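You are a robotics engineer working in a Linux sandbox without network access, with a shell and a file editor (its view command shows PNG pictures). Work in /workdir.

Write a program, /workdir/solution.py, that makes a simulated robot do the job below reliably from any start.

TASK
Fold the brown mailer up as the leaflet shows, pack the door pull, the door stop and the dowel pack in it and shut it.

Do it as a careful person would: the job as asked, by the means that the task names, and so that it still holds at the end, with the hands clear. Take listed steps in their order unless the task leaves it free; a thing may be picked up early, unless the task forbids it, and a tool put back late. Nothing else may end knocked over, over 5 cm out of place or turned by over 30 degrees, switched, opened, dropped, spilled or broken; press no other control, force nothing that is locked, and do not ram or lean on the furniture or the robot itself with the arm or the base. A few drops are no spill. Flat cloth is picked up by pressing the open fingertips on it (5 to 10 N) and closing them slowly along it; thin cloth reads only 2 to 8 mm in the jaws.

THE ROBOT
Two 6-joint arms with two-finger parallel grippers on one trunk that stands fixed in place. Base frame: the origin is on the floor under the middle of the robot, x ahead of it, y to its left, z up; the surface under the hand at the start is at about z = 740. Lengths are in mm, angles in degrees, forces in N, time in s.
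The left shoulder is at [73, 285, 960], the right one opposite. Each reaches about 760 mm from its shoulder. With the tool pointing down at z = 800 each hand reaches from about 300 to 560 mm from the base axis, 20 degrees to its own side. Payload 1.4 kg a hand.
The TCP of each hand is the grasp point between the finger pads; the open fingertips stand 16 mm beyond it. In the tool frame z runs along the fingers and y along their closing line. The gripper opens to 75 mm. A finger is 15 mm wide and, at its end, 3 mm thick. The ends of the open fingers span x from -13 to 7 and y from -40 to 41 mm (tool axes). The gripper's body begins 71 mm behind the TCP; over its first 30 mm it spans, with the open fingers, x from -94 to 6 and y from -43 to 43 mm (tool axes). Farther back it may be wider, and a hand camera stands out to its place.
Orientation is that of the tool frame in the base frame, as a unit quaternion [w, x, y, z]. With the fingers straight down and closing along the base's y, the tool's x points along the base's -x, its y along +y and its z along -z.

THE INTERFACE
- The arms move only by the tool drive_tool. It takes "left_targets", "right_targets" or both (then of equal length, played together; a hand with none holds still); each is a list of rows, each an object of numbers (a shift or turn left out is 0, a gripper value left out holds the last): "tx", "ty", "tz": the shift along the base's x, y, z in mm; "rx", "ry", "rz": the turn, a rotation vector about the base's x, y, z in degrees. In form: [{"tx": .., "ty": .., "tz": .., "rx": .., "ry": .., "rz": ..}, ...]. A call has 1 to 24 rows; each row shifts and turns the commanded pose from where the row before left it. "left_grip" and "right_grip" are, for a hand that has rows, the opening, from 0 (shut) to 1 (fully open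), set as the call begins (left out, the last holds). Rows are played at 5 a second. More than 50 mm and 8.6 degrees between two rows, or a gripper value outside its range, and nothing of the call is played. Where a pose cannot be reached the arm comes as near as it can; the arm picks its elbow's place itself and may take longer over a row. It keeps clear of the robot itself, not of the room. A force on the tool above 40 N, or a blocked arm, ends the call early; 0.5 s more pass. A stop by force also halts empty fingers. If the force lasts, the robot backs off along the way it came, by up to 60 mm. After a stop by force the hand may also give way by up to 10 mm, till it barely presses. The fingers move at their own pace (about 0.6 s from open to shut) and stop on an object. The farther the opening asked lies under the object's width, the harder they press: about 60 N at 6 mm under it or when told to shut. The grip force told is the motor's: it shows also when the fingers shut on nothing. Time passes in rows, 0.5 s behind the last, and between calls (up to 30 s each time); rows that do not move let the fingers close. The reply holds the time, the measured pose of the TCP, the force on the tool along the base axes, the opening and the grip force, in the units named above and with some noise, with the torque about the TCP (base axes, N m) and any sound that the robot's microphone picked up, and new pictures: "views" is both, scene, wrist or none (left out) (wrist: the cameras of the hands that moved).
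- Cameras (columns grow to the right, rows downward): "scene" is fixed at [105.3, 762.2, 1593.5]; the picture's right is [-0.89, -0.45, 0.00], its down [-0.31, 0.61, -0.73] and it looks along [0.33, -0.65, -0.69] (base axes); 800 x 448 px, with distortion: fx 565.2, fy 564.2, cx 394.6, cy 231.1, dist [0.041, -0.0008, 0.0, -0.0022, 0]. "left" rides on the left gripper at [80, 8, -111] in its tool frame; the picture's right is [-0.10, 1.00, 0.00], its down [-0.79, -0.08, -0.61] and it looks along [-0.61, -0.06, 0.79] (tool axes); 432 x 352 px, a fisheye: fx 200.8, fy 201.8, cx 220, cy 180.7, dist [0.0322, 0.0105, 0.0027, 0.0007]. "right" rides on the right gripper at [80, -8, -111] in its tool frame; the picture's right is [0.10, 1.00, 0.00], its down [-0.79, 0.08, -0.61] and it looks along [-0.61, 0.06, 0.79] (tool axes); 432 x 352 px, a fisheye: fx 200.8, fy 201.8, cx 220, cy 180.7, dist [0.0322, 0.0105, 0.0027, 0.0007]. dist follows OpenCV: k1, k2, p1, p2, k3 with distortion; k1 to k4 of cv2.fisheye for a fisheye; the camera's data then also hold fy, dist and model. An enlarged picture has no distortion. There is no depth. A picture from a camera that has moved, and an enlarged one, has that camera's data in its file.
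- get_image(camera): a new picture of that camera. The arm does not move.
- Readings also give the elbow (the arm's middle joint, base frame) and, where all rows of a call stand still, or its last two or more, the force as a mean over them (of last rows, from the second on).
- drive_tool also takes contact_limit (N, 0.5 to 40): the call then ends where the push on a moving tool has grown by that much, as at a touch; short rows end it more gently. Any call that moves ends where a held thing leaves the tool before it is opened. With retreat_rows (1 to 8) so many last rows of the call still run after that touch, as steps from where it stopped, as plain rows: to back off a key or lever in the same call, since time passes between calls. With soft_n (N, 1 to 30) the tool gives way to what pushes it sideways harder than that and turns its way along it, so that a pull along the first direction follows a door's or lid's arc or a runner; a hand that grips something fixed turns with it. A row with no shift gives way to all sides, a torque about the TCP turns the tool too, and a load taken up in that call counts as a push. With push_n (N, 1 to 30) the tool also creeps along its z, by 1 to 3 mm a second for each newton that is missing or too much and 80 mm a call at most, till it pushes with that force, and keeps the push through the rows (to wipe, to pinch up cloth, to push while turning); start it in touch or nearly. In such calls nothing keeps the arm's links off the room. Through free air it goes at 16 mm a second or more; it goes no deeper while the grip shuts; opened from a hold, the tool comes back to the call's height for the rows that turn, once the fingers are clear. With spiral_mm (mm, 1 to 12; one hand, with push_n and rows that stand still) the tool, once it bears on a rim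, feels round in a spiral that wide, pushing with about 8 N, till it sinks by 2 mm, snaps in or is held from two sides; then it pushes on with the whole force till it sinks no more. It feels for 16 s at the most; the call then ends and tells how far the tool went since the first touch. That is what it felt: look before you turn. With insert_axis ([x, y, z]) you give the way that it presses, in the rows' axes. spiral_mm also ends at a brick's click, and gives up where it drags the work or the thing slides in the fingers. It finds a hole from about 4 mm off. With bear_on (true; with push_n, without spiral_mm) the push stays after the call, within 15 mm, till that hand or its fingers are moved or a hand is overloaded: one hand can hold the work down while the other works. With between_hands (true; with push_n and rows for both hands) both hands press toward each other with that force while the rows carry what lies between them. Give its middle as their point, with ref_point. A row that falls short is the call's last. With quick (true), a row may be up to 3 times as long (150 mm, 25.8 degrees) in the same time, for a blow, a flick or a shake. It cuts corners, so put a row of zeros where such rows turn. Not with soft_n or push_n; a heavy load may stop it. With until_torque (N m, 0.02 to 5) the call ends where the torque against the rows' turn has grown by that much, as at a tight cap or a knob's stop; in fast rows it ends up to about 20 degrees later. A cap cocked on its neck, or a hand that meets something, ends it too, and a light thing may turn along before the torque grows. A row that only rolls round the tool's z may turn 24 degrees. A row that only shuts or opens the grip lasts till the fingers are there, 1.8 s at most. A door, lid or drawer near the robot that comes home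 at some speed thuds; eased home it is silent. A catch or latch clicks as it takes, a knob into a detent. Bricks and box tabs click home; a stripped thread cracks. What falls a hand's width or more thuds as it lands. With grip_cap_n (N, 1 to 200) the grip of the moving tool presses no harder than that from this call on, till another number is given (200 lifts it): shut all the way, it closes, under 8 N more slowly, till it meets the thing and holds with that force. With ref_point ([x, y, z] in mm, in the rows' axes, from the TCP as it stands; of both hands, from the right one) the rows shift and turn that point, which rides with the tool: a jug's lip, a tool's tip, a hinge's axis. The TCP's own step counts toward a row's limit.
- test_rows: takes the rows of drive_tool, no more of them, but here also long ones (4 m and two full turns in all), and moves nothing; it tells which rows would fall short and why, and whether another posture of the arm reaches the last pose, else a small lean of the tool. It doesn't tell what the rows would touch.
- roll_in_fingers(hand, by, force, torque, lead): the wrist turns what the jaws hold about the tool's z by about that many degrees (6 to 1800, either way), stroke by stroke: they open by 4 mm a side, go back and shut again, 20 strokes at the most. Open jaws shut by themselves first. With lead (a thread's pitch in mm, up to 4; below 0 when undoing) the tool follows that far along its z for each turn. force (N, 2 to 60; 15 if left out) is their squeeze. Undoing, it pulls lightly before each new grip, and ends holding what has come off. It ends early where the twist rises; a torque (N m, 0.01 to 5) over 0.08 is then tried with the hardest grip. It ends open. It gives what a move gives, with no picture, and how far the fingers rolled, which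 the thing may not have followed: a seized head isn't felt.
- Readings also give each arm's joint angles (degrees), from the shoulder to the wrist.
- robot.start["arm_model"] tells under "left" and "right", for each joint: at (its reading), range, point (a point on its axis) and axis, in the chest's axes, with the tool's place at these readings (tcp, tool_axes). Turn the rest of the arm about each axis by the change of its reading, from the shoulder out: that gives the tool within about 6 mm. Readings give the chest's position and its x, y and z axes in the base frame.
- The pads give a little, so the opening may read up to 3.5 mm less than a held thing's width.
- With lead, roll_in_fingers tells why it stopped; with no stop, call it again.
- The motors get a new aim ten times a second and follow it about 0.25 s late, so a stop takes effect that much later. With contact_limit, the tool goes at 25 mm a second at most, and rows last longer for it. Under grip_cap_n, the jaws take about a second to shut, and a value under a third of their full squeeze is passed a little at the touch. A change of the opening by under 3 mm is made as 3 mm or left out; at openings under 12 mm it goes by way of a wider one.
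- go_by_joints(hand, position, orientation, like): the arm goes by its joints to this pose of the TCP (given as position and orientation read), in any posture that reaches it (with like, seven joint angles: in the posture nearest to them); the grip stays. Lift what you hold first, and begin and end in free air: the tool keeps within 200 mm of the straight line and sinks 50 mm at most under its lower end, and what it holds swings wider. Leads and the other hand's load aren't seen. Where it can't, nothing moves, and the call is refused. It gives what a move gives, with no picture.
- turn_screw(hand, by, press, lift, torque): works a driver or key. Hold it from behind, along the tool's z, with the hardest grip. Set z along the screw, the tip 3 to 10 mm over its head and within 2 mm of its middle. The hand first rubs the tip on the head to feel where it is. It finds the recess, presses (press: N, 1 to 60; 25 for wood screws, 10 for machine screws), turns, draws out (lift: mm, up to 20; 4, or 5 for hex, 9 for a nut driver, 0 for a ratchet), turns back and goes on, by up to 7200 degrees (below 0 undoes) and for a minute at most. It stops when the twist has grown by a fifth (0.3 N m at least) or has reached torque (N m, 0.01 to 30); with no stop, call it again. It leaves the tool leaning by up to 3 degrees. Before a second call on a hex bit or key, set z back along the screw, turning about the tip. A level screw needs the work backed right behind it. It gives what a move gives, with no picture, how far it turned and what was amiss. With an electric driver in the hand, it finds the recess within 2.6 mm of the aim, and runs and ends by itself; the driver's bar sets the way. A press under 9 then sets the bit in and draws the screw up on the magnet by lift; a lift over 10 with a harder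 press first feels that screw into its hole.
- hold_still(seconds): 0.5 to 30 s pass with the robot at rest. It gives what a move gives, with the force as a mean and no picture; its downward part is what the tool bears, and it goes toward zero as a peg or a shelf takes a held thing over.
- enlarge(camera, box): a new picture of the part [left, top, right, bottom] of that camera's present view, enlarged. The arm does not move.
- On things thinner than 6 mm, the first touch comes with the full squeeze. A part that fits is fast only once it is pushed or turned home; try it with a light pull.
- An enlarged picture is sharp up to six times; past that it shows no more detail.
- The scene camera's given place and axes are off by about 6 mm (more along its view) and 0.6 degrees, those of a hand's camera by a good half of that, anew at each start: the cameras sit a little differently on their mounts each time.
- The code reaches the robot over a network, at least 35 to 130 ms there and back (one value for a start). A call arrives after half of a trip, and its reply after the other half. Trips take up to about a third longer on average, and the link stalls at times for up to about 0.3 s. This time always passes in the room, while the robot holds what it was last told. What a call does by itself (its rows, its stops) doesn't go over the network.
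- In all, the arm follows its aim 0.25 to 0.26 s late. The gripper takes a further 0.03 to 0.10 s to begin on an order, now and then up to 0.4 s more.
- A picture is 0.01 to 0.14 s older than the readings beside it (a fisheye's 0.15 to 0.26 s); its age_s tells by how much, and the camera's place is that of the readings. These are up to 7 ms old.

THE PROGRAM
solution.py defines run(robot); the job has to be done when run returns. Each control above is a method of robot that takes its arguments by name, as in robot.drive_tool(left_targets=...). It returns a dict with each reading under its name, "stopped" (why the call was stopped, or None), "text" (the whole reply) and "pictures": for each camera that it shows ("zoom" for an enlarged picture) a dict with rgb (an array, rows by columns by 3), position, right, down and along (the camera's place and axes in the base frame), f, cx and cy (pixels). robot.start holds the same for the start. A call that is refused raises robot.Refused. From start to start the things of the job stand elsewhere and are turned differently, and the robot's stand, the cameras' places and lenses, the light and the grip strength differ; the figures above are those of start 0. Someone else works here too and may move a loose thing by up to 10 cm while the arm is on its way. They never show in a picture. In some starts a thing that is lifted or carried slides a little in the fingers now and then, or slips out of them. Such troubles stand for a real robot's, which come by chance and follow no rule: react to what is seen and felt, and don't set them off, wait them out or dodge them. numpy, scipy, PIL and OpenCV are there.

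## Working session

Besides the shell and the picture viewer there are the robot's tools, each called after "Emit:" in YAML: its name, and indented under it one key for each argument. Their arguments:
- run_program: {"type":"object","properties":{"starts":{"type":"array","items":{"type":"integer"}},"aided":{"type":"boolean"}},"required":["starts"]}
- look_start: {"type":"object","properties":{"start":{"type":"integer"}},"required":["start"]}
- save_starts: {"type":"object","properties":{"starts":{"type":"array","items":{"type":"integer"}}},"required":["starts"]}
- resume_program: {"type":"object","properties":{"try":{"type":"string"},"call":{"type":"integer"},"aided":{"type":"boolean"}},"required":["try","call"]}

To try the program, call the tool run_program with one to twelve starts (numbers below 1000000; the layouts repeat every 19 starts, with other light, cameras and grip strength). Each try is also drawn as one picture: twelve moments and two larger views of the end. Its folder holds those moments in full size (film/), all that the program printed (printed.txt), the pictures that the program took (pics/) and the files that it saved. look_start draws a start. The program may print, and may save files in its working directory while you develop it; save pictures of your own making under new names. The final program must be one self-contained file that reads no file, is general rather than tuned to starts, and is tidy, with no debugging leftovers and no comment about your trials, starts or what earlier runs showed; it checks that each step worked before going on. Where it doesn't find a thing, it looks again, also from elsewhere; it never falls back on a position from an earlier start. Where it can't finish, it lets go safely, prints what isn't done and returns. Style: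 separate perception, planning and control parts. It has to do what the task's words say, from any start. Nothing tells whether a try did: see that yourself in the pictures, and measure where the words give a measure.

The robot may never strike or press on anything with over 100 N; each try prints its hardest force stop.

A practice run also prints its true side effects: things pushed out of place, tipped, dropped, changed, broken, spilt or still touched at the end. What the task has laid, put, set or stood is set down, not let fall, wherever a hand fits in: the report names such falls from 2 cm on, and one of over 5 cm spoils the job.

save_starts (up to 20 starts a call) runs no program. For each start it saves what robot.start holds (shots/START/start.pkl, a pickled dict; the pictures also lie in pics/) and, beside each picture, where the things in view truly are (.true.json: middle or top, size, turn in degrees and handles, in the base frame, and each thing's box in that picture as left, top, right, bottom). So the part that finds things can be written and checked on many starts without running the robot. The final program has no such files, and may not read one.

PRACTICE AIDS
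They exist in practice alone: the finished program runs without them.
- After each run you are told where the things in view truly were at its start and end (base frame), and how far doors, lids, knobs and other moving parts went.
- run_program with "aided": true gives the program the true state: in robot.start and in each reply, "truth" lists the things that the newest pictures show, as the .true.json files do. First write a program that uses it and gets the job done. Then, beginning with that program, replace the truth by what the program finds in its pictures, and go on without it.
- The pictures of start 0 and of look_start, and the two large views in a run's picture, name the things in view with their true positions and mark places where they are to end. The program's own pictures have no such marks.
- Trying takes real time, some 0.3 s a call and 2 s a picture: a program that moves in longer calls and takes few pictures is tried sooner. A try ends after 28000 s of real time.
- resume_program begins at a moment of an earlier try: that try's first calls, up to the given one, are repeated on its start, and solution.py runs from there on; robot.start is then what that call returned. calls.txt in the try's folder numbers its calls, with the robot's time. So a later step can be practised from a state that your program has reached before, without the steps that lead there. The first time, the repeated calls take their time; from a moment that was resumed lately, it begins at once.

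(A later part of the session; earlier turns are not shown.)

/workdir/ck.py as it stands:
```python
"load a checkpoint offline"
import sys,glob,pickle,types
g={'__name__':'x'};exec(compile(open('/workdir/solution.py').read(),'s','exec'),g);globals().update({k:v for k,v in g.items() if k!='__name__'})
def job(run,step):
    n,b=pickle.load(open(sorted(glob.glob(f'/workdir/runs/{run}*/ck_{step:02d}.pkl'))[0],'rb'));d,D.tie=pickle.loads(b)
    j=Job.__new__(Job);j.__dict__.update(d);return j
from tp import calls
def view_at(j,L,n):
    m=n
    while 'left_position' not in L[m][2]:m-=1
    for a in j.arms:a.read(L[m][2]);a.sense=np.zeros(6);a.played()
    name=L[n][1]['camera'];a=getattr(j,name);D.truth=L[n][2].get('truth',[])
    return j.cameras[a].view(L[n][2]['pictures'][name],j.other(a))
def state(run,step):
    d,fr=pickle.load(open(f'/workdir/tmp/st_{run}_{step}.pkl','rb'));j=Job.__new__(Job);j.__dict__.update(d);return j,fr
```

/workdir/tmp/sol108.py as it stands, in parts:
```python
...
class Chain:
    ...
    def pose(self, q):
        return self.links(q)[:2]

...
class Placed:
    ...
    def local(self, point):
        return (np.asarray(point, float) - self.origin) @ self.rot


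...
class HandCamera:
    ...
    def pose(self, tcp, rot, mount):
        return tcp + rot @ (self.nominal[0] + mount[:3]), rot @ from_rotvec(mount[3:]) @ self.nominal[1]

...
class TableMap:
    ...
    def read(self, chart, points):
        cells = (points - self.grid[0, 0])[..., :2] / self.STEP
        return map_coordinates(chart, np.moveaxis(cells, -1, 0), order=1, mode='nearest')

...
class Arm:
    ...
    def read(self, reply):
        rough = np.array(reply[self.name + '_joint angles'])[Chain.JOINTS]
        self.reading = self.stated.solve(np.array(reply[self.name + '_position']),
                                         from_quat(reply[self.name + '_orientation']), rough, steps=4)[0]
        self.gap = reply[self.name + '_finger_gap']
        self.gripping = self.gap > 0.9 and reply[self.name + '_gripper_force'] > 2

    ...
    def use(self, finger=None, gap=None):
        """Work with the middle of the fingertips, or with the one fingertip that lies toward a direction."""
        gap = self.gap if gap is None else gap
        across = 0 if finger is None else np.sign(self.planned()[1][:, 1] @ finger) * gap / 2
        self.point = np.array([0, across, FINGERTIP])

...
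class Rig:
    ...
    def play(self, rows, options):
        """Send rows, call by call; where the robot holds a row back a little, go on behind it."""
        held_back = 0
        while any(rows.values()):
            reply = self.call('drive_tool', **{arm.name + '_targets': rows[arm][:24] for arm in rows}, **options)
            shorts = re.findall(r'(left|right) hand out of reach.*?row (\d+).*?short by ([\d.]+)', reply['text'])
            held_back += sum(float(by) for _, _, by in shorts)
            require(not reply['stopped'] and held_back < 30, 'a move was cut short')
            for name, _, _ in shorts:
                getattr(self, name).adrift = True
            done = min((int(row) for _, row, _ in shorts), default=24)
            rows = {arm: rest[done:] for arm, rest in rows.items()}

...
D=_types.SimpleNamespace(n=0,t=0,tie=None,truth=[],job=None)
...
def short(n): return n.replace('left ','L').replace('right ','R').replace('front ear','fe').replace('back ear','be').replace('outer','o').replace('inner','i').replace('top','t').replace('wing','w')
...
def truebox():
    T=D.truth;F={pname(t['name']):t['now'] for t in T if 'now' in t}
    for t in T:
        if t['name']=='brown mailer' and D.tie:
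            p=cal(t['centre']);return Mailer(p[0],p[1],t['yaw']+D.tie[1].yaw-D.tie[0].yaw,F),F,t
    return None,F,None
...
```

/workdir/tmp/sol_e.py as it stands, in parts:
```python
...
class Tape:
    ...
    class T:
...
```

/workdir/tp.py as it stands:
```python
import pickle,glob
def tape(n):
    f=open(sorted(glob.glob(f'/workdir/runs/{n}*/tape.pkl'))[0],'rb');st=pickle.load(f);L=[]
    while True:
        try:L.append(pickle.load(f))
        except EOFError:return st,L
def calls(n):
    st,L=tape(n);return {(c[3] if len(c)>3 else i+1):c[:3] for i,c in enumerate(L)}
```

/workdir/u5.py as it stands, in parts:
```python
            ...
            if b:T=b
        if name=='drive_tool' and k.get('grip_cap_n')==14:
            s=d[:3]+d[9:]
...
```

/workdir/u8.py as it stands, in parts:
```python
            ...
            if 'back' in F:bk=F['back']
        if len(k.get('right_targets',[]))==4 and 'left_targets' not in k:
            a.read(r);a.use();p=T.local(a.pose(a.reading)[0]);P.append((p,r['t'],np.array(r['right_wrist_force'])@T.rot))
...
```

```bash
cd /workdir; diff tmp/sol107.py tmp/sol108.py | cut -c1-150 | head -220
```

```text
5c5
< from itertools import islice, permutations, product
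---
> from itertools import islice, permutations, product, takewhile
217a218
> WINGS = 'left wing', 'right wing'
801a803,807
> def sprung_back(box):
>     """An uncreased flap comes back from a slight bend, so one that seems almost straight is straight."""
>     return box.folded({name: 0 for name in ('tuck', *WINGS) if abs(box.folds[name]) < 15})
> 
> 
1014a1021,1048
> def free_steps(first, last, free):
>     """The postures, short steps apart, on a straight way by the joints, as far as they are free."""
>     return list(takewhile(free, np.linspace(first, last, 2 + int(np.abs(last - first).max() / 2.5))[1:]))
> 
> 
> def explored(start, goal, free):
>     """Stations of a free way between two postures, if one is found by growing a tree of moves from each of them."""
>     def grow(tree, target):
>         way = min(tree, key=lambda way: np.abs(way[-1] - target).sum())
>         tree.append(way + free_steps(way[-1], target, free)[-1:])
>         return tree[-1]
> 
>     def joined(first, last):
>         return np.allclose([first, *free_steps(first, last, free)][-1], last)
> 
>     chance, trees = np.random.default_rng(0), ([[start]], [[goal]])
>     for i in range(500):
>         near, far = trees[i % 2], trees[1 - i % 2]
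>         middle = grow(near, near[chance.integers(len(near))][-1] + chance.normal(0, (8, 8, 10, 14, 14, 14)))[-1]
>         if np.allclose(grow(far, middle)[-1], middle):
>             way, stations = trees[0][-1] + trees[1][-1][::-1], [start]
>             while len(way) > 1:
>                 way = way[next(k for k in range(len(way) - 1, 0, -1) if k == 1 or joined(way[0], way[k])):]
>                 stations.append(way[0])
>             yield stations[1:-1]
>             return
> 
> 
1087a1122,1125
>     def allows(self, q):
>         """Whether a posture is within the joints' ranges and keeps the hand away from the trunk."""
>         return np.array_equal(q, np.clip(q, *self.chain.range.T)) and self.pose(q)[0][0] > 200
> 
1297a1336,1338
>             for bound in (2, 6, 11):
>                 if least > bound + 2.9:
>                     yield from explored(arm.wanted, goal, lambda q: arm.allows(q) and lack(q) < bound)
1383,1384c1424,1425
<     def __init__(self, edge, outward, slack, shut):
<         self.edge, self.outward, self.slack, self.shut = edge, outward, slack, shut
---
>     def __init__(self, edge, outward, slack, shut, squeeze):
>         self.edge, self.outward, self.slack, self.shut, self.squeeze = edge, outward, slack, shut, squeeze
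1411c1452
<         return Pinch((120, 134), V, 4, 50)
---
>         return Pinch((124, 133.8), V, 4, 50, 20)
1413c1454
<     return Pinch((u, -136.5), -V, 7, 64)
---
>     return Pinch((u, -136.5), -V, 7, 64, 14)
1496c1537
< INSERT_PATH = [(46, 90, 48, 2, 0), (48, 121, 45, 3, 0), (59, 121, 45, 3, 2), (70, 116, 44, 2.5, 3)]
---
> INSERT_PATH = [(46, 90, 48, 2, 0), (48, 121, 45, 3, 0), (59, 121, 45, 3, 3), (70, 116, 44, 2.5, 5.5)]
1529c1570
<     return box.folds['lid'] < 30 or box.folds['left wing'] + box.folds['right wing'] < 120
---
>     return box.folds['lid'] < 30 or sum(box.folds[wing] for wing in WINGS) < 120
1534c1575
<     return box.folds['lid'] < 53 and box.folds['tuck'] > 42 and box.apart(spot) < 30
---
>     return box.folds['lid'] < 57 and box.folds['tuck'] > 42 and box.apart(spot) < 30
1538,1539c1579,1581
<     """A free tuck springs well open; only the front wall keeps it near a right angle."""
<     return box.folds['tuck'] > 78
---
>     """Whether the tuck's tip is down behind the front wall; a free tuck springs well out of that place."""
>     _, v, z = box.local(box.on('tuck', 0, 328)[0])
>     return v > -76 and z < 85
1862c1904
<     for radius, azimuth, askew in product(range(280, 461, 30), range(0, 80, 5), range(-90, 91, 30)):
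---
>     for radius, azimuth, askew in product(range(280, 461, 30), range(0, 80, 5), range(-150, 181, 30)):
1869,1870c1911,1912
<         cost += lack(60, off_ground) / 3 + np.linalg.norm(goal.origin - ware.origin) / 20 + (abs(askew) > 60) * 6
<         found.append((cost, goal))
---
>         cost += lack(60, off_ground) / 3 + np.linalg.norm(goal.origin - ware.origin) / 20
>         found.append((cost + 6 * (60 < abs(askew) < 120) + 12 * (abs(askew) >= 120 and ware.grip.any()), goal))
1904a1947,1950
>         def inward(goal):
>             """How far the fingers would point back toward the robot, which the wrist allows only a little."""
>             return max(0, tilt * end * slope(goal.yaw + goal.twist, 0) @ unit(goal.origin - arm.base) - 10)
> 
1913c1959,1960
<                 product(goals, put_leans), lambda way: taking + way[0][0] + abs(way[1]) / 3,
---
>                 product([(cost + inward(goal), goal) for cost, goal in goals], put_leans),
>                 lambda way: taking + way[0][0] + abs(way[1]) / 3,
1916,1918c1963,1964
<                 (known, self.goal), self.put_lean = way
<                 self.cost, self.end, self.tilt, self.lean = total, end, tilt, lean
<                 self.taking, self.putting = taking, total - taking - known
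---
>                 (_, self.goal), self.put_lean = way
>                 self.cost, self.taking, self.end, self.tilt, self.lean = total, taking, end, tilt, lean
2062c2108,2109
<         """The panels that stand off the table and can still swing."""
---
>         """The panels that stand off the table and can still swing; a raised side flap hems its ears in."""
>         hemmed = {f'{arm.name} {wall} ear' for arm in self.arms for wall in ('front', 'back') if self.raised(arm)}
2064c2111,2114
<                 if face[:, 2].max() > TABLE + 25 and name not in self.locked | {'base'}]
---
>                 if face[:, 2].max() > TABLE + 25 and name not in self.locked | hemmed | {'base'}]
> 
>     def raised(self, arm):
>         return self.box.folds[f'{arm.name} outer'] > 25
2071c2121
<             self.box, self.views, self.lead_of = fit.box, fit.taken, fit.lead
---
>             self.box, self.views, self.lead_of = sprung_back(fit.box), fit.taken, fit.lead
2151c2201
< TRIES = 4
---
> TRIES = 6
2177c2227
<         return steps + [('shut the lid', self.close_box, ['lid', 'tuck', 'left wing', 'right wing'])]
---
>         return steps + [('shut the lid', self.close_box, ['lid', 'tuck', *WINGS])]
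2202c2252
<             self.doubt({**dict.fromkeys(self.loose(), 25), **dict.fromkeys(panels, 90)})
---
>             self.doubt({**dict.fromkeys(self.loose(), 25), **dict.fromkeys(set(panels) - self.locked, 90)})
2335d2384
<         held = ware.at(ware.x, ware.y, ware.yaw, TABLE + 35)
2337c2386
<         arm.line(*ware_grip(held, way.end, way.tilt), speed=70)
---
>         arm.line(place + 40 * UP, speed=70)
2341c2390,2391
<         points = (held.cloud()[::3] - 8 * UP - arm.chain.pose(arm.wanted)[0]) @ arm.planned()[1]
---
>         place, rot = ware_grip(ware, way.end, way.tilt)
>         points = (ware.cloud()[::3] - 8 * UP - place) @ rot + arm.point
2446c2496
<         self.go(still=5, grip_cap_n=14)
---
>         self.go(still=6, grip_cap_n=pinch.squeeze)
2561,2562c2611,2612
<     def hold_wall(self, arm, spot):
<         """Have an arm grip the front wall, take the mailer to a spot by it and hold it down there."""
---
>     def hold_wall(self, arm, spot, angle):
>         """Have an arm grip the front wall, take the mailer to a spot by it and hold it down there, at an angle."""
2570c2620
<         self.carry_to(spot)
---
>         self.carry_to(spot, angle)
2580c2630
<             self.carry_to(spot)
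---
>             self.carry_to(spot, 90 if self.locked else 86)
2593,2594c2643,2644
<     def carry_to(self, spot):
<         goal = self.layout.spots[spot].folded({**self.box.folds, 'front': 90 if self.locked else 86})
---
>     def carry_to(self, spot, angle):
>         goal = self.layout.spots[spot].folded({**self.box.folds, 'front': angle})
2608c2658
<         self.hold_wall(self.other(arm), f'{arm.name} back ear' if wall == 'back' else f'{arm.name} side')
---
>         self.hold_wall(self.other(arm), f'{arm.name} back ear' if wall == 'back' else f'{arm.name} side', 86)
2631c2681,2682
<         box, ear = self.box, f'{arm.name} back ear'
---
>         ear = f'{arm.name} back ear'
>         box = self.inspect(arm, ear)
2646a2698
>         return self.box
2663,2666c2715,2722
<         self.hold_wall(holder, f'{arm.name} side')
<         box = self.inspect(arm, f'{arm.name} back ear')
<         if not self.locked:
<             self.right_back_wall(arm)
---
>         if self.raised(arm) and not self.locked:
>             self.let_go_of_wall()
>             self.rest(arm)
>             self.right_back_wall(holder)
>         self.hold_wall(holder, f'{arm.name} side', 90)
>         box = self.inspect(arm)
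>         if not self.raised(arm) and not self.locked:
>             box = self.right_back_wall(arm)
2814a2871
>         self.locked.update(WINGS)
2884a2942,2946
>         for _ in range(4):
>             if right.pose()[0][2] > right.planned()[0][2] + 2:
>                 right.line(rows=2)
>                 self.go(still=2)
>                 right.stiffen()
3067c3129,3130
<     if _sys._getframe(2).f_code.co_name in('insert_tuck',):
---
>     f=_sys._getframe(2)
>     if f.f_code.co_name=='insert_tuck' and f.f_locals.get('i',0)>=18:
3071a3135,3136
>     if f.f_code.co_name=='roll_side' and not s.locked and (k.get('still') in(2,7,5) or not k) or f.f_code.co_name=='right_back_wall' and k.get('stil
>         scene(f.f_code.co_name[:4]+str(f.f_lineno))
```

View /workdir/tmp/m.png

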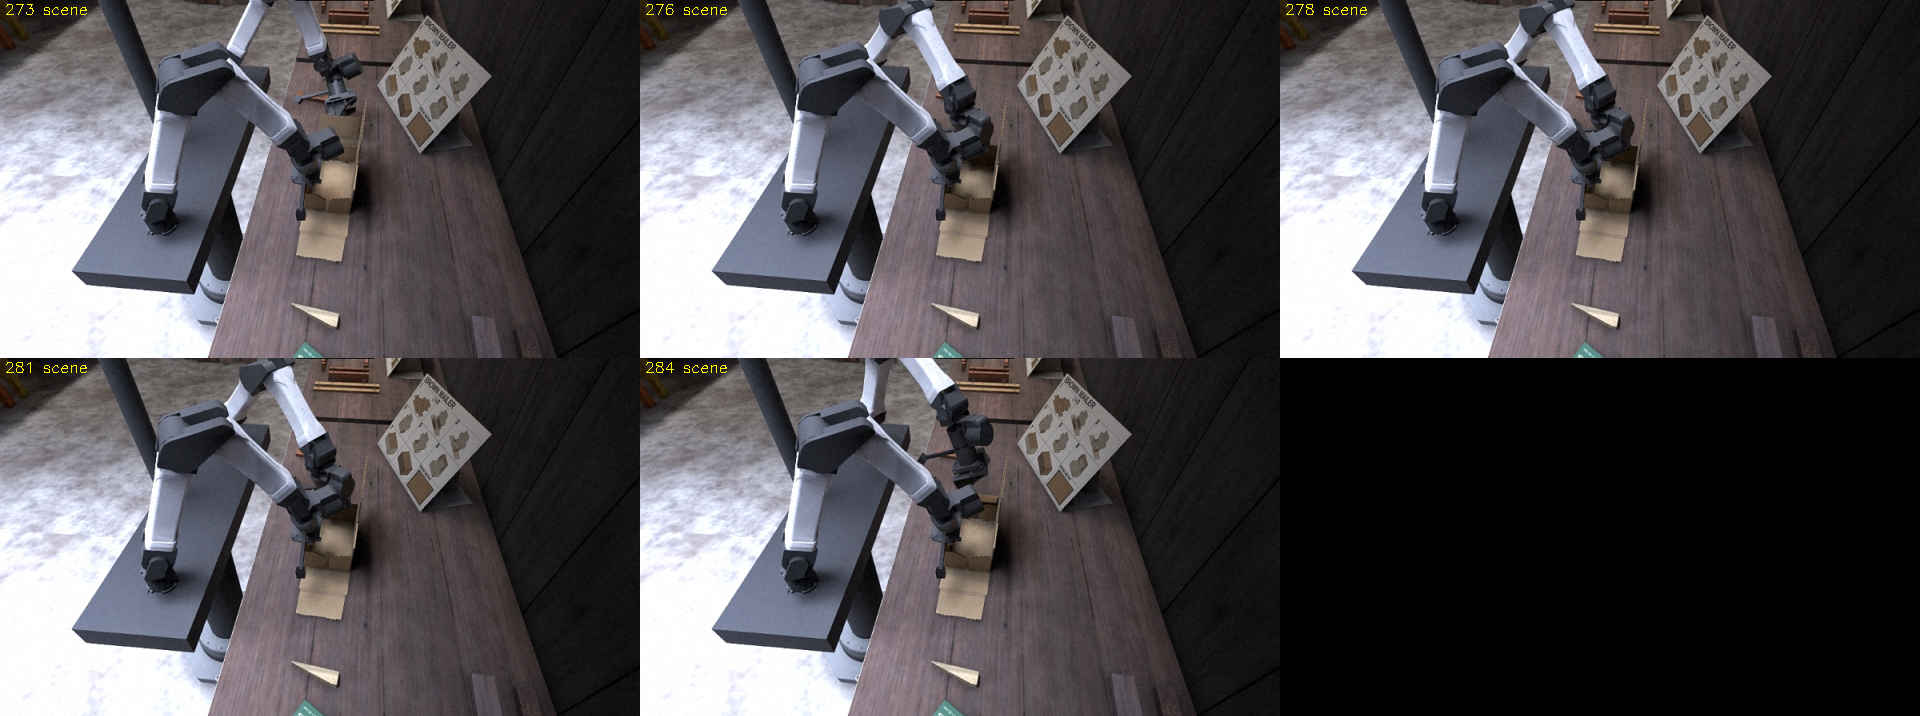

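```bash
cd /workdir; cat > u7.py <<'E'
"roll outcomes over many runs"
import sys,re,glob
from ck import *
for d in sys.argv[1:]:
  try:
    L=calls(d);j=job(d,14);T=None;ns=sorted(L);dr=[n for n in ns if L[n][0]=='drive_tool' and not isinstance(L[n][2],str)];cnt=0
    for n in ns:
        name,k,r=L[n]
        if isinstance(r,str):continue
        if r.get('pictures'):
            D.truth=r.get('truth',[]);b,F,t=truebox()
            if b:T=b
            if 'back' in F:bk=F['back']
        if name=='drive_tool' and k.get('grip_cap_n')==4:
            a=j.left if 'left_targets' in k else j.right;s=f'{d[:3]}_{d[9:]} {a.name[0]} {n}';i=dr.index(n);cnt+=1
            for m in (dr[i-3],dr[i-2],n):
                a.read(L[m][2]);a.use();p,R=a.pose(a.reading);s+=f' | {T.local(p).round()} {a.gap:.0f}'
                if m!=n:s+=f' F{(np.array(L[m][2][a.name+"_wrist_force"])@T.rot).round()}'
            for m in range(n+3,n+14):
                if L[m][2].get('pictures'):
                    D.truth=L[m][2].get('truth',[]);b,F,t=truebox();s+=' -> '+' '.join(f'{short(k)}={F[k]:.0f}' for k in ('front','back',a.name+' outer',a.name+' top',a.name+' inner') if k in F);break
            if cnt<4:print(s)
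  except Exception as e:print(d,repr(e))
E
ls runs | grep -v '^[0-8]' | tr '\n' ' '; python3 u7.py $(ls runs | grep '^108_') 107_start34 107_start37 107_start38 2>&1 | grep -v Error| cut -c1-220
```

```text
108_26 l 280 | [-111.  -23.   22.] 44 F[-1. -1.  1.] | [-113.  -19.   19.] 22 F[-1.  0.  2.] | [-112.  -21.   18.] 22 -> front=91 back=88 Lo=51 Lt=38 Li=68
108_26 l 337 | [-111.  -25.   21.] 44 F[-2. -3.  1.] | [-112.  -22.   18.] 23 F[-2. -1.  1.] | [-112.  -23.   17.] 23 -> front=91 back=87 Lo=52 Lt=38 Li=71
108_26 l 395 | [-115.  -23.   20.] 44 F[-0. -2.  2.] | [-113.  -20.   17.] 22 F[-1. -0.  1.] | [-113.  -21.   15.] 23 -> front=91 Lo=52 Lt=38 Li=72
108_31 l 367 | [-96. -11.  81.] 43 F[ 2. -8. 26.] | [-80. -10.  75.] 0 F[ 3. -9. 21.] | [-80. -12.  71.] 0 -> front=92 back=85 Lo=78 Lt=52 Li=13
108_31 l 425 | [-107.  -18.   24.] 44 F[-0. -2.  3.] | [-111.  -15.   25.] 21 F[ 1. -1.  5.] | [-111.  -16.   23.] 20 -> front=90 Lo=90 Lt=72 Li=107
108_31 r 467 | [103. -10.  24.] 44 F[-0. -2.  3.] | [112.  -7.  27.] 21 F[-0.  1.  5.] | [109.  -9.  23.] 21 -> front=91 back=88 Ro=90 Rt=78 Ri=101
108_34 l 352 | [-111.  -19.   23.] 44 F[-1. -3.  2.] | [-113.  -17.   19.] 22 F[0. 1. 2.] | [-112.  -18.   18.] 21 -> front=91 back=86 Lo=51 Lt=39 Li=66
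108_34 l 411 | [-114.  -29.   20.] 44 F[-1. -2.  1.] | [-112.  -22.   15.] 22 F[-0.  1.  0.] | [-112.  -22.   14.] 22 -> front=90 back=84 Lo=52 Lt=39 Li=70
108_34 l 470 | [-114.  -27.   20.] 44 F[-1. -2.  1.] | [-112.  -22.   15.] 22 F[-1.  1. -1.] | [-112.  -23.   14.] 22 -> front=90 back=84 Lo=52 Lt=39 Li=71
108_36 l 353 | [-115.  -25.   20.] 44 F[-0. -3.  1.] | [-114.  -21.   17.] 22 F[1. 1. 1.] | [-114.  -22.   17.] 22 -> front=91 back=86 Lo=51 Lt=38 Li=68
108_36 l 410 | [-82. -13.  68.] 44 F[ 7. -5. 19.] | [-102.  -13.   74.] 0 F[ 4. -5. 21.] | [-102.  -14.   73.] 0 -> front=90 Lo=51 Lt=54 Li=61
108_36 l 467 | [-75. -19.  70.] 44 F[ 4. -8. 22.] | [-78. -13.  71.] 15 F[ 6. -6. 23.] | [-78. -11.  70.] 0 -> front=88 back=89 Lo=51 Lt=48 Li=68
108_40 l 356 | [-106.  -19.   24.] 44 F[-1. -2.  3.] | [-111.  -17.   22.] 21 F[ 0. -0.  3.] | [-110.  -17.   21.] 21 -> front=91 back=86 Lo=51 Lt=39 Li=66
108_40 l 416 | [-111.  -28.   20.] 44 F[-2. -2.  1.] | [-111.  -22.   16.] 22 F[0. 1. 1.] | [-109.  -23.   15.] 22 -> front=91 back=86 Lo=52 Lt=39 Li=70
108_40 l 477 | [-111.  -30.   20.] 44 F[-1. -2.  1.] | [-110.  -22.   16.] 23 F[-2.  0.  1.] | [-109.  -23.   14.] 22 -> front=91 back=85 Lo=52 Lt=39 Li=71
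108_47 l 354 | [-113.  -24.   21.] 45 F[-2. -2.  1.] | [-112.  -20.   17.] 21 F[1. 2. 1.] | [-111.  -21.   15.] 21 -> front=91 back=90 Lo=51 Lt=38 Li=68
108_47 l 412 | [-113.  -31.   20.] 44 F[-2. -2.  1.] | [-111.  -25.   15.] 22 F[-1.  0.  0.] | [-110.  -26.   13.] 22 -> front=91 back=89 Lo=52 Lt=38 Li=71
108_47 l 471 | [-112.  -30.   19.] 44 F[-1. -2.  1.] | [-111.  -25.   15.] 23 F[ 0. -0.  1.] | [-109.  -26.   13.] 22 -> front=90 back=88 Lo=52 Lt=38 Li=72
108_48 l 348 | [-100.   -1.   82.] 44 F[-1. -7. 25.] | [-83.   0.  76.] 0 F[ 3. -5. 19.] | [-84.  -2.  72.] 0 -> front=92 Lo=78 Lt=52 Li=13
108_48 l 408 | [-105.  -19.   24.] 44 F[-1. -3.  1.] | [-112.  -17.   27.] 24 F[ 0. -1.  5.] | [-112.  -19.   25.] 21 -> front=91 Lo=90 Lt=75 Li=104
108_48 r 449 | [106. -12.  24.] 44 F[ 0. -2.  4.] | [112. -10.  27.] 23 F[ 0. -2.  6.] | [113. -11.  25.] 20 -> front=91 back=88 Ro=90 Rt=77 Ri=102
108_49 l 396 | [-102.  -14.   82.] 43 F[ 1. -8. 26.] | [-84. -12.  79.] 0 F[ 5. -7. 24.] | [-87. -15.  73.] 0 -> front=92 back=86 Lo=78 Lt=52 Li=13
108_49 l 453 | [-110.  -18.   23.] 44 F[-1. -1.  2.] | [-115.  -16.   24.] 21 F[ 1. -0.  4.] | [-115.  -17.   23.] 21 -> front=90 Lo=90 Lt=73 Li=106
108_49 r 495 | [104. -16.  24.] 44 F[ 0. -2.  3.] | [112. -14.  26.] 21 F[0. 1. 3.] | [112. -15.  24.] 21 -> front=91 back=88 Ro=90 Rt=78
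108_54 l 392 | [-95. -18.  82.] 44 F[ 2. -8. 27.] | [-77. -15.  79.] 0 F[ 5. -7. 22.] | [-79. -18.  73.] 0 -> front=92 back=85 Lo=79 Lt=50 Li=14
108_54 l 451 | [-104.  -24.   26.] 44 F[-0. -3.  3.] | [-111.  -21.   27.] 20 F[1. 2. 4.] | [-111.  -22.   26.] 20 -> front=89 back=86 Lo=90 Lt=77 Li=102
108_54 r 487 | [130.   0.  71.] 43 F[ 5. -3. 19.] | [121.   0.  48.] 0 F[ 2.  1. 10.] | [124.  -1.  43.] 0 -> front=90 back=88 Ro=50 Rt=25 Ri=1
107_34 l 346 | [-105.  -13.   27.] 45 F[-0. -3.  3.] | [-111.  -12.   28.] 20 F[3. 1. 4.] | [-111.  -12.   26.] 20 -> front=88 back=86 Lo=90 Lt=78 Li=102
107_34 r 386 | [103. -12.  27.] 44 F[ 0. -2.  3.] | [110. -10.  29.] 20 F[-2.  1.  4.] | [109. -11.  27.] 20 -> front=91 back=88 Ro=90 Rt=77 Ri=103
107_37 l 325 | [-102.  -12.   25.] 44 F[ 0. -2.  3.] | [-109.   -9.   28.] 21 F[1. 1. 4.] | [-109.  -10.   26.] 21 -> front=90 back=86 Lo=90 Lt=75 Li=104
107_37 r 363 | [103. -15.  24.] 44 F[ 0. -2.  2.] | [110. -13.  26.] 20 F[-1. -1.  5.] | [110. -14.  24.] 20 -> front=91 back=88 Ro=90 Rt=79 Ri=100
107_38 l 361 | [-115.  -18.   20.] 44 F[-2. -3.  1.] | [-111.  -15.   15.] 22 F[ 1.  1. -0.] | [-112.  -16.   15.] 21 -> front=84 back=83 Lo=51 Lt=34 Li=70
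```

```bash
cd /workdir; cat > u9.py <<'E'
"both tips in the true box frame over some calls"
import sys
from ck import *
d=sys.argv[1];L=calls(d);j=job(d,int(sys.argv[2]));T=None
for n in range(int(sys.argv[3])-12,int(sys.argv[4])+1):
    name,k,r=L[n]
    if isinstance(r,str):continue
    if r.get('pictures'):
        D.truth=r.get('truth',[]);b,F,t=truebox()
        if b:T=b
    if name=='drive_tool' and n>=int(sys.argv[3]):
        s=f'{n} t{r["t"]:.1f} rows{len(k.get("left_targets",k.get("right_targets")))}'
        for a in j.arms:
            a.read(r);a.use();p,R=a.pose(a.reading);z=R[:,2]@T.rot;y=R[:,1]@T.rot
            s+=f' | {T.local(p).round()} z{z.round(2)} g{a.gap:.0f} F{(np.array(r[a.name+"_wrist_force"])@T.rot).round()}'
        print(s,np.round(np.array(r['left_joint angles'])))
E
python3 u9.py 107_start34 14 329 349; echo; python3 u9.py 108_start34 14 326 356; sed -n '/def roll_tool/,/^def /p;/^class Half/,/^def /p' f/*.py | head -60
```

```text
329 t778.1 rows19 | [-113.   32.   52.] z[ 0.1  0.5 -0.8] g28 F[-1. -3.  1.] | [ 54. -68.  50.] z[-0.6  0.  -0.8] g3 F[ 0. -1.  7.] [ 27.  32.   0. 109.   9.  98.  20.]
330 t781.3 rows6 | [-112.   36.   55.] z[ 0.1  0.6 -0.8] g3 F[-2. -3.  2.] | [ 54. -68.  50.] z[-0.6  0.  -0.8] g3 F[-0. -1.  7.] [ 27.  32.   0. 108.   8.  98.  19.]
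331 t783.7 rows9 | [-107.   17.   42.] z[ 0.   0.6 -0.8] g3 F[2. 3. 2.] | [ 54. -68.  50.] z[-0.6  0.  -0.8] g3 F[ 1. -0.  8.] [ 32.  30.   0. 118.  -3. 107.  24.]
332 t785.0 rows4 | [-107.   17.   42.] z[ 0.   0.6 -0.8] g3 F[2. 5. 1.] | [ 54. -68.  50.] z[-0.6  0.  -0.8] g3 F[ 0. -0.  8.] [ 32.  30.   0. 118.  -3. 107.  24.]
333 t786.0 rows2 | [-106.   18.   43.] z[ 0.   0.6 -0.8] g3 F[ 2.  2. -0.] | [ 54. -68.  50.] z[-0.6  0.  -0.8] g3 F[-1. -0.  6.] [ 32.  30.   0. 118.  -3. 107.  25.]
334 t787.6 rows3 | [-107.   18.   43.] z[ 0.   0.7 -0.8] g28 F[ 0.  3. -1.] | [ 54. -68.  50.] z[-0.6  0.  -0.8] g3 F[ 0. -1.  7.] [ 32.  30.   0. 118.  -3. 108.  25.]
335 t788.7 rows3 | [-106.  -12.   96.] z[ 0.   0.7 -0.7] g28 F[ 0.  2. -0.] | [ 54. -68.  50.] z[-0.6  0.  -0.8] g3 F[0. 0. 7.] [ 35.  18.   0. 123.   3. 109.  27.]
336 t793.2 rows19 | [-294.  -14.   23.] z[ 0.8  0.3 -0.5] g0 F[ 2. -2.  3.] | [ 54. -68.  50.] z[-0.6  0.  -0.8] g3 F[ 0. -0.  6.] [-22.  50.   0. 105.  26.  28.  -9.]
337 t795.2 rows7 | [-281.  -15.    7.] z[ 0.8  0.3 -0.5] g0 F[-1. -0.  1.] | [ 58. -64.  61.] z[-0.7  0.  -0.7] g3 F[-1.  1. -1.] [-20.  52.   0. 107.  19.  27.  -6.]
338 t796.7 rows5 | [-237.  -19.    4.] z[ 0.8  0.3 -0.5] g0 F[-2.  2. -3.] | [ 57. -64.  61.] z[-0.7  0.  -0.7] g3 F[-1.  2. -1.] [-14.  50.   0. 115.   3.  28.   7.]
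339 t798.9 rows8 | [-207.  -17.   51.] z[ 0.8  0.3 -0.5] g0 F[-3.  1. -2.] | [ 53. -65.  50.] z[-0.6  0.  -0.8] g3 F[1. 1. 7.] [ -9.  39.   0. 121.  -2.  30.  16.]
340 t800.7 rows4 | [-208.  -17.   50.] z[ 0.8  0.3 -0.5] g54 F[-1.  1. -2.] | [ 53. -65.  50.] z[-0.6  0.  -0.8] g3 F[ 1. -0.  7.] [ -9.  39.   0. 121.  -2.  31.  17.]
341 t802.4 rows6 | [-164.  -16.   78.] z[ 0.8  0.3 -0.5] g54 F[-2.  1. -2.] | [ 53. -65.  50.] z[-0.6  0.  -0.8] g3 F[0. 1. 8.] [ -2.  33.   0. 125. -10.  33.  28.]
342 t804.0 rows4 | [-164.  -17.   79.] z[ 0.8  0.3 -0.5] g44 F[-2.  2. -1.] | [ 53. -65.  50.] z[-0.6  0.  -0.8] g3 F[0. 1. 8.] [ -2.  33.   0. 125. -10.  33.  28.]
343 t809.4 rows24 | [-105.  -13.   27.] z[-0.3  0.3 -0.9] g45 F[-0. -3.  3.] | [ 53. -66.  50.] z[-0.6  0.  -0.8] g3 F[-1.  1.  7.] [ 36.  45.   0.  89.  40. 114.  33.]
344 t812.2 rows11 | [-111.  -12.   28.] z[-0.3  0.4 -0.9] g20 F[3. 1. 4.] | [ 53. -65.  50.] z[-0.6  0.  -0.8] g3 F[-0. -0.  8.] [ 36.  44.   0.  91.  38. 114.  32.]
345 t814.0 rows6 | [-111.  -13.   27.] z[-0.3  0.3 -0.9] g19 F[ 1. -1. 12.] | [ 53. -65.  50.] z[-0.6  0.  -0.8] g3 F[1. 1. 7.] [ 36.  44.   0.  91.  38. 113.  32.]
346 t815.8 rows6 | [-111.  -12.   26.] z[-0.3  0.4 -0.9] g20 F[ 2.  0. 10.] | [ 53. -65.  50.] z[-0.6  0.  -0.8] g3 F[ 0. -0.  8.] [ 36.  44.   0.  91.  38. 113.  32.]
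347 t817.6 rows6 | [-120.  -22.   13.] z[-0.3  0.3 -0.9] g44 F[-0. -1. -1.] | [ 53. -66.  50.] z[-0.6  0.  -0.8] g3 F[ 1. -0.  8.] [ 35.  45.   0.  92.  37. 114.  32.]
348 t819.3 rows6 | [-108.  -29.  106.] z[ 0.1  0.3 -0.9] g44 F[1. 3. 1.] | [ 53. -66.  50.] z[-0.6  0.  -0.8] g3 F[0. 1. 8.] [ 29.  24.   0. 104.  34.  95.  30.]
349 t820.3 rows2 | [-107.  -32.  104.] z[ 0.1  0.3 -0.9] g44 F[ 1.  2. -0.] | [ 52. -65.  51.] z[-0.6  0.  -0.8] g3 F[ 2. -3. -0.] [ 29.  24.   0. 104.  34.  94.  30.]

326 t758.4 rows16 | [-109.   37.   54.] z[ 0.1  0.5 -0.9] g28 F[-1. -4.  0.] | [ 55. -64.  48.] z[-0.6 -0.  -0.8] g3 F[-0. -1.  8.] [ 27.  34.   0. 103.  15.  99.  22.]
327 t761.5 rows6 | [-109.   42.   57.] z[ 0.1  0.5 -0.8] g3 F[-2. -3.  3.] | [ 55. -64.  48.] z[-0.6 -0.  -0.8] g3 F[-1.  0.  7.] [ 27.  34.   0. 103.  14.  99.  22.]
328 t763.9 rows9 | [-106.   20.   44.] z[ 0.   0.7 -0.8] g3 F[2. 4. 4.] | [ 55. -64.  48.] z[-0.6 -0.  -0.8] g3 F[-0. -0.  8.] [ 32.  30.   0. 118.  -3. 108.  24.]
330 t765.4 rows4 | [-107.   20.   44.] z[ 0.   0.7 -0.8] g3 F[2. 4. 3.] | [ 54. -64.  48.] z[-0.6 -0.  -0.8] g3 F[ 0. -1.  8.] [ 32.  30.   0. 118.  -3. 108.  24.]
332 t766.4 rows2 | [-107.   21.   44.] z[ 0.   0.7 -0.8] g3 F[ 1.  2. -0.] | [ 54. -64.  48.] z[-0.6 -0.  -0.8] g3 F[ 1. -1.  8.] [ 32.  30.   0. 118.  -3. 108.  25.]
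333 t767.7 rows3 | [-107.   21.   44.] z[ 0.   0.7 -0.8] g28 F[ 1.  3. -2.] | [ 54. -64.  48.] z[-0.6 -0.  -0.8] g3 F[-0. -1.  8.] [ 32.  30.   0. 118.  -3. 108.  25.]
334 t768.9 rows3 | [-104.  -12.   95.] z[ 0.   0.7 -0.7] g28 F[1. 2. 0.] | [ 54. -64.  48.] z[-0.6 -0.  -0.8] g3 F[-1.  0.  6.] [ 35.  18.   0. 123.   3. 110.  27.]
336 t773.6 rows20 | [-293.  -13.   22.] z[ 0.8  0.3 -0.5] g0 F[ 2. -1.  2.] | [ 55. -64.  48.] z[-0.6 -0.  -0.8] g3 F[ 0. -1.  7.] [-22.  50.   0. 105.  25.  28.  -8.]
337 t775.6 rows7 | [-278.  -16.    5.] z[ 0.8  0.3 -0.5] g0 F[0. 0. 2.] | [ 59. -58.  58.] z[-0.7 -0.  -0.7] g3 F[-1.  2. -1.] [-20.  52.   0. 108.  18.  27.  -5.]
339 t777.2 rows5 | [-239.  -24.    5.] z[ 0.8  0.3 -0.5] g0 F[-1.  1. -2.] | [ 57. -63.  58.] z[-0.7 -0.  -0.7] g3 F[-1.  2. -2.] [-14.  50.   0. 115.   3.  28.   6.]
341 t779.5 rows8 | [-207.  -21.   51.] z[ 0.8  0.3 -0.5] g0 F[-2.  2. -2.] | [ 54. -65.  48.] z[-0.6 -0.  -0.8] g3 F[ 2. -1.  8.] [ -9.  39.   0. 121.  -2.  30.  17.]
343 t781.3 rows4 | [-209.  -22.   49.] z[ 0.8  0.3 -0.5] g55 F[-2.  2. -2.] | [ 53. -66.  48.] z[-0.6 -0.  -0.8] g3 F[1. 0. 8.] [ -9.  39.   0. 122.  -3.  31.  17.]
344 t783.0 rows6 | [-167.  -21.   76.] z[ 0.8  0.3 -0.5] g55 F[-2.  3. -3.] | [ 53. -66.  48.] z[-0.6 -0.  -0.8] g3 F[ 1. -0.  9.] [ -2.  34.   0. 125. -10.  33.  28.]
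346 t784.6 rows4 | [-166.  -21.   77.] z[ 0.8  0.3 -0.5] g44 F[-1.  0. -3.] | [ 53. -66.  48.] z[-0.6 -0.  -0.8] g3 F[ 1. -0.  8.] [ -2.  34.   0. 125. -10.  33.  28.]
347 t790.1 rows24 | [-111.  -19.   23.] z[-0.3  0.3 -0.9] g44 F[-1. -3.  2.] | [ 53. -66.  48.] z[-0.6 -0.  -0.8] g3 F[1. 1. 8.] [ 36.  46.   0.  88.  40. 115.  33.]
349 t793.0 rows11 | [-113.  -17.   19.] z[-0.3  0.3 -0.9] g22 F[0. 1. 2.] | [ 53. -66.  48.] z[-0.6 -0.  -0.8] g3 F[-0. -1.  6.] [ 35.  45.   0.  90.  38. 113.  33.]
351 t794.8 rows6 | [-113.  -18.   18.] z[-0.2  0.3 -0.9] g21 F[-0.  1.  8.] | [ 53. -66.  48.] z[-0.6 -0.  -0.8] g3 F[0. 1. 7.] [ 35.  45.   0.  90.  37. 113.  33.]
352 t796.5 rows6 | [-112.  -18.   18.] z[-0.2  0.3 -0.9] g21 F[1. 1. 7.] | [ 53. -66.  48.] z[-0.6 -0.  -0.8] g3 F[ 0. -1.  9.] [ 35.  45.   0.  90.  37. 113.  33.]
354 t798.4 rows6 | [-115.  -22.   15.] z[-0.3  0.3 -0.9] g44 F[ 0. -1. -0.] | [ 53. -66.  48.] z[-0.6 -0.  -0.8] g3 F[1. 0. 8.] [ 35.  45.   0.  91.  37. 113.  32.]
355 t800.2 rows6 | [-110.  -32.  105.] z[ 0.1  0.3 -0.9] g44 F[3. 3. 0.] | [ 52. -66.  48.] z[-0.6 -0.  -0.8] g3 F[1. 0. 8.] [ 29.  24.   0. 103.  34.  95.  30.]
class Half:
    """The mailer's frame for figures that hold for the right hand and, mirrored, for the left."""

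    def __init__(self, box, side):
        self.box, self.flip = box, np.array([-side, 1, 1])

    def at(self, u, v, z):
        return self.box.point(self.flip * (u, v, z))

    def way(self, u, v, z):
        return self.box.rot @ (self.flip * (u, v, z))

    def tool(self, rot):
        return self.box.rot @ (self.flip[:, None] * rot * self.flip[[1, 0, 2]])


class Pinch:
    """The first lift of a flat wall: the open hand stands astride it, nips its edge and tilts about its crease."""
    TILT = 60

    def __init__(self, edge, outward, slack, shut, squeeze):
        self.edge, self.outward, self.slack, self.shut, self.squeeze = edge, outward, slack, shut, squeeze

    def tool(self, box, tilt):
        return box.rot @ axes(self.outward * sin(tilt) - UP * cos(tilt), U)

    def pose(self, box, tilt):
        """The middle of the fingertips while the inner one is on the crease."""
        across = (self.outward * cos(tilt) + UP * sin(tilt)) * JAW / 2
        return box.point(np.array([*self.edge, CARD]) - JAW * self.outward + across), self.tool(box, tilt)


class Push:
    """Shut fingertips that turn a panel; the path has rows of (angle, u, v, distance from the panel, force)."""

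    def __init__(self, panel, path, hands, side=-1):
        self.panel, self.path, self.hands, self.side = panel, np.array(path, float), hands, side

    def at(self, box, angle, like=None):
        """Place, tool axes and force at an angle; like is the angle whose spot on the panel is used."""
        u, v, off, force = (np.interp(like or angle, self.path[:, 0], column) for column in self.path.T[1:])
        place, panel = box.folded({self.panel: angle}).on(self.panel, -self.side * u, v, off)
        return place, Half(box, self.side).tool(blend(self.hands, angle)), force * panel[:, 2]


def wall_pinch(box, wall, table):
def roll_tool(half, dip):
    """The hand that rolls a side over: it points inward and down, a little toward the back."""
    return half.tool(axes(slope(180, dip) * cos(20) + V * sin(20), -V))


def top_press(half, v, height):
```

```bash
cd /workdir; sed -i "s/k.get('grip_cap_n')==14/k.get('grip_cap_n') in(14,20)/" u5.py; python3 u5.py $(ls runs | grep '^10[78]_') 2>&1 | cut -c1-200; sed -n '/^def wall_pinch/,/^def /p' f/planning.py; grep -n "^JAW\|^CARD" f/*.py; sed -n '/^OUTLINE\|^PANELS/,/^$/p' f/models.py | head -50
```

```text
10726 | 137,-2.1 | 129,-1.7 | 132,-2.8 | 132,-2.7 i-0.0 u119 gap 73.2 gf 12 Fz26 | 91,58.5 gap 66.0 gf 13 OK
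10731 | 141,-2.3 | 134,-0.5 | 138,-5.8 | 136,-5.8 i-3.2 u123 gap 69.2 gf 12 Fz23 | 88,42.1 gap 48.5 gf 0 SLIP
10731 | 138,-0.1 | 127,1.8 | 131,-3.8 | 124,-5.6 i-3.4 u119 gap 55.6 gf 15 Fz22 | 86,42.7 gap 48.4 gf 0 SLIP
10731 | 140,-0.0 | 127,1.9 | 129,-5.7 | 127,-5.7 i-3.2 u121 gap 69.3 gf 11 Fz24 | 81,44.5 gap 51.1 gf 0 SLIP
10731 | 139,-2.4 | 131,-0.5 | 136,-6.0 | 135,-5.9 i-3.5 u120 gap 71.8 gf 12 Fz24 | 86,41.7 gap 47.8 gf 0 SLIP
10734 | 137,-1.9 | 131,-0.8 | 135,-4.5 | 135,-4.4 i-2.2 u119 gap 71.8 gf 12 Fz24 | 95,57.0 gap 66.2 gf 16 OK
107_start36 list index out of range
10737 | 138,-2.3 | 130,-0.8 | 134,-4.1 | 134,-4.0 i-1.4 u121 gap 73.1 gf 10 Fz26 | 83,41.5 gap 47.8 gf 0 SLIP
10737 | 138,-2.1 | 131,-0.9 | 135,-4.1 | 134,-4.1 i-1.4 u122 gap 72.3 gf 12 Fz26 | 94,57.3 gap 65.7 gf 13 OK
10738 | 141,1.0 | 126,-0.1 | 130,-4.4 | 129,-4.5 i-2.1 u123 gap 71.9 gf 13 Fz25 | 80,44.1 gap 49.9 gf 0 SLIP
10738 | 139,-1.4 | 132,-0.1 | 136,-4.3 | 134,-4.3 i-1.9 u124 gap 70.5 gf 14 Fz25 | 95,58.3 gap 65.8 gf 10 OK
10826 | 137,-1.9 | 130,-1.5 | 133,-2.8 | 133,-2.7 i0.0 u123 gap 71.8 gf 16 Fz28 | 92,58.3 gap 65.5 gf 17 OK
10831 | 140,-2.4 | 132,-0.4 | 137,-5.9 | 136,-5.8 i-3.2 u122 gap 71.2 gf 16 Fz25 | 87,42.5 gap 48.5 gf 0 SLIP
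10831 | 139,-2.4 | 132,-0.5 | 137,-5.5 | 134,-5.3 i-2.9 u125 gap 69.5 gf 17 Fz23 | 87,43.0 gap 48.6 gf 0 SLIP
10831 | 140,-2.0 | 132,-0.5 | 137,-5.5 | 134,-5.5 i-2.9 u125 gap 69.2 gf 17 Fz24 | 95,57.2 gap 65.4 gf 16 OK
10834 | 138,-1.6 | 131,-0.4 | 136,-4.4 | 134,-4.4 i-2.1 u123 gap 70.7 gf 16 Fz25 | 95,57.2 gap 65.9 gf 16 OK
10836 | 136,-2.3 | 131,-0.9 | 135,-4.5 | 135,-4.4 i-1.7 u124 gap 72.3 gf 17 Fz24 | 87,43.8 gap 50.4 gf 0 SLIP
10836 | 140,-2.0 | 135,-1.0 | 139,-4.6 | 136,-4.6 i-1.7 u125 gap 69.3 gf 16 Fz25 | 97,56.7 gap 65.5 gf 16 OK
10838 | 140,-1.8 | 130,-0.3 | 133,-4.6 | 133,-4.6 i-2.2 u126 gap 70.8 gf 16 Fz24 | 86,44.6 gap 50.2 gf 0 SLIP
10838 | 137,-1.7 | 128,-0.3 | 131,-4.6 | 131,-4.7 i-2.2 u125 gap 71.6 gf 16 Fz24 | 82,43.1 gap 48.7 gf 0 SLIP
10838 | 139,-2.0 | 128,-0.2 | 131,-4.6 | 131,-4.6 i-2.3 u123 gap 71.3 gf 17 Fz24 | 82,44.0 gap 49.9 gf 0 SLIP
10838 | 140,-1.8 | 133,-0.3 | 137,-4.6 | 135,-4.5 i-2.2 u126 gap 69.9 gf 18 Fz25 | 88,44.9 gap 50.5 gf 0 SLIP
10838 | 138,-1.8 | 128,-0.2 | 131,-4.7 | 130,-4.6 i-2.3 u125 gap 71.9 gf 16 Fz25 | 83,45.1 gap 50.8 gf 0 SLIP
10838 | 136,-1.8 | 130,-0.2 | 135,-4.8 | 134,-4.3 i-1.9 u125 gap 70.8 gf 16 Fz25 | 85,43.3 gap 49.0 gf 0 SLIP
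10840 | 137,-0.7 | 133,0.6 | 137,-3.2 | 135,-2.9 i-0.5 u126 gap 68.7 gf 16 Fz25 | 95,57.6 gap 65.7 gf 17 OK
10844 | 139,-2.4 | 130,-1.8 | 133,-4.4 | 133,-4.1 i-1.5 u124 gap 69.4 gf 17 Fz25 | 95,57.2 gap 65.6 gf 16 OK
10847 | 139,-0.1 | 137,0.5 | 141,-1.9 | 139,-1.8 i0.5 u128 gap 69.8 gf 16 Fz28 | 98,57.3 gap 65.4 gf 16 OK
10848 | 138,-0.6 | 136,0.3 | 140,-2.4 | 139,-2.3 i0.1 u125 gap 71.2 gf 16 Fz28 | 99,57.7 gap 65.2 gf 17 OK
10849 | 138,-1.9 | 132,-0.8 | 136,-4.4 | 134,-4.4 i-1.9 u127 gap 70.0 gf 16 Fz25 | 95,55.1 gap 65.5 gf 17 OK
10851 | 136,-3.0 | 131,-2.2 | 135,-4.8 | 134,-4.7 i-2.0 u124 gap 71.4 gf 17 Fz25 | 85,42.6 gap 49.0 gf 0 SLIP
10851 | 138,-2.9 | 131,-2.2 | 135,-4.8 | 134,-4.7 i-2.0 u124 gap 71.4 gf 16 Fz26 | 87,43.4 gap 49.6 gf 0 SLIP
10851 | 140,-2.9 | 131,-2.0 | 135,-4.8 | 134,-4.8 i-2.1 u124 gap 71.4 gf 16 Fz25 | 85,42.1 gap 48.3 gf 0 SLIP
10851 | 140,-2.9 | 131,-2.0 | 135,-4.9 | 134,-4.6 i-2.1 u123 gap 72.0 gf 17 Fz25 | 85,42.3 gap 48.6 gf 0 SLIP
10851 | 140,-3.0 | 127,-2.0 | 130,-4.9 | 130,-4.6 i-1.9 u122 gap 71.4 gf 17 Fz26 | 83,43.8 gap 49.9 gf 0 SLIP
10851 | 138,-3.0 | 132,-1.9 | 135,-4.6 | 134,-4.6 i-1.9 u124 gap 71.0 gf 16 Fz25 | 88,43.4 gap 49.9 gf 0 SLIP
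10854 | 139,1.6 | 134,2.8 | 139,-0.9 | 136,-0.8 i1.3 u126 gap 68.7 gf 19 Fz28 | 96,57.3 gap 65.5 gf 16 OK
def wall_pinch(box, wall, table):
    """The back wall is lifted by its ear, the front wall at a place where the table bears the outer finger."""
    if wall == 'back':
        return Pinch((124, 133.8), V, 4, 50, 20)
    u = max((40, -40), key=lambda u: min(25, table.inset(box.point((u, -146, 0)))))
    return Pinch((u, -136.5), -V, 7, 64, 14)


BACK_PUSH = Push(
    'back', [(17, 65, 272, 24, 0.5), (42, 65, 272, 13, 1), (63, 65, 189, 9, 1.2), (85, 65, 150, 8, 2),
             (110, 60, 118, 7, 2.5), (142, 55, 116, 4, 4)],
    [(17, axes((-0.9, -0.1, -0.42), (0, -1, 0.1))), (45, axes((-0.9, -0.25, -0.3), (0, -0.7, 0.7))),
     (70, axes((-0.8, -0.45, -0.35), (0, -0.9, 0.45))), (110, axes((-0.5, -0.5, -0.7), (0, -1, -0.1))),
     (160, axes((-0.2, -0.1, -1), (0, -1, 0)))])
FRONT_PUSH = Push(
    'front', [(22, -45, -122, 12, 0), (70, -45, -120, 6, 2), (142, -45, -117, 3, 4)],
    [(24, axes(slope(68, 44), U)), (70, axes(slope(64, 48), U)), (145, axes(slope(55, 56), (1, -0.6, 0)))])
EAR_HANDS = {'back': [(-30, hand(207, 28, 89)), (55, hand(182, 35, 100)), (143, hand(138, 35, 101))],
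             'front': [(-30, hand(135, 52, -10)), (60, hand(162, 41, 0)), (143, hand(175, 43, 35))]}


def ear_push(arm, wall):
f/geometry.py:17:JAW = 75.0
f/models.py:80:CARD = 3.0
PANELS = mailer_panels()
WINGS = 'left wing', 'right wing'
PANEL_RASTER = panel_raster()
SURFACES = [fill(panel['outline'], 9) for panel in PANELS.values()]
RIM_PANEL, RIM_POINT, RIM_OUT = rim_samples()
BLANK_RIM = (panel_at(RIM_POINT + 2 * RIM_OUT) < 0) & (panel_at(RIM_POINT + 5 * RIM_OUT) < 0)
```

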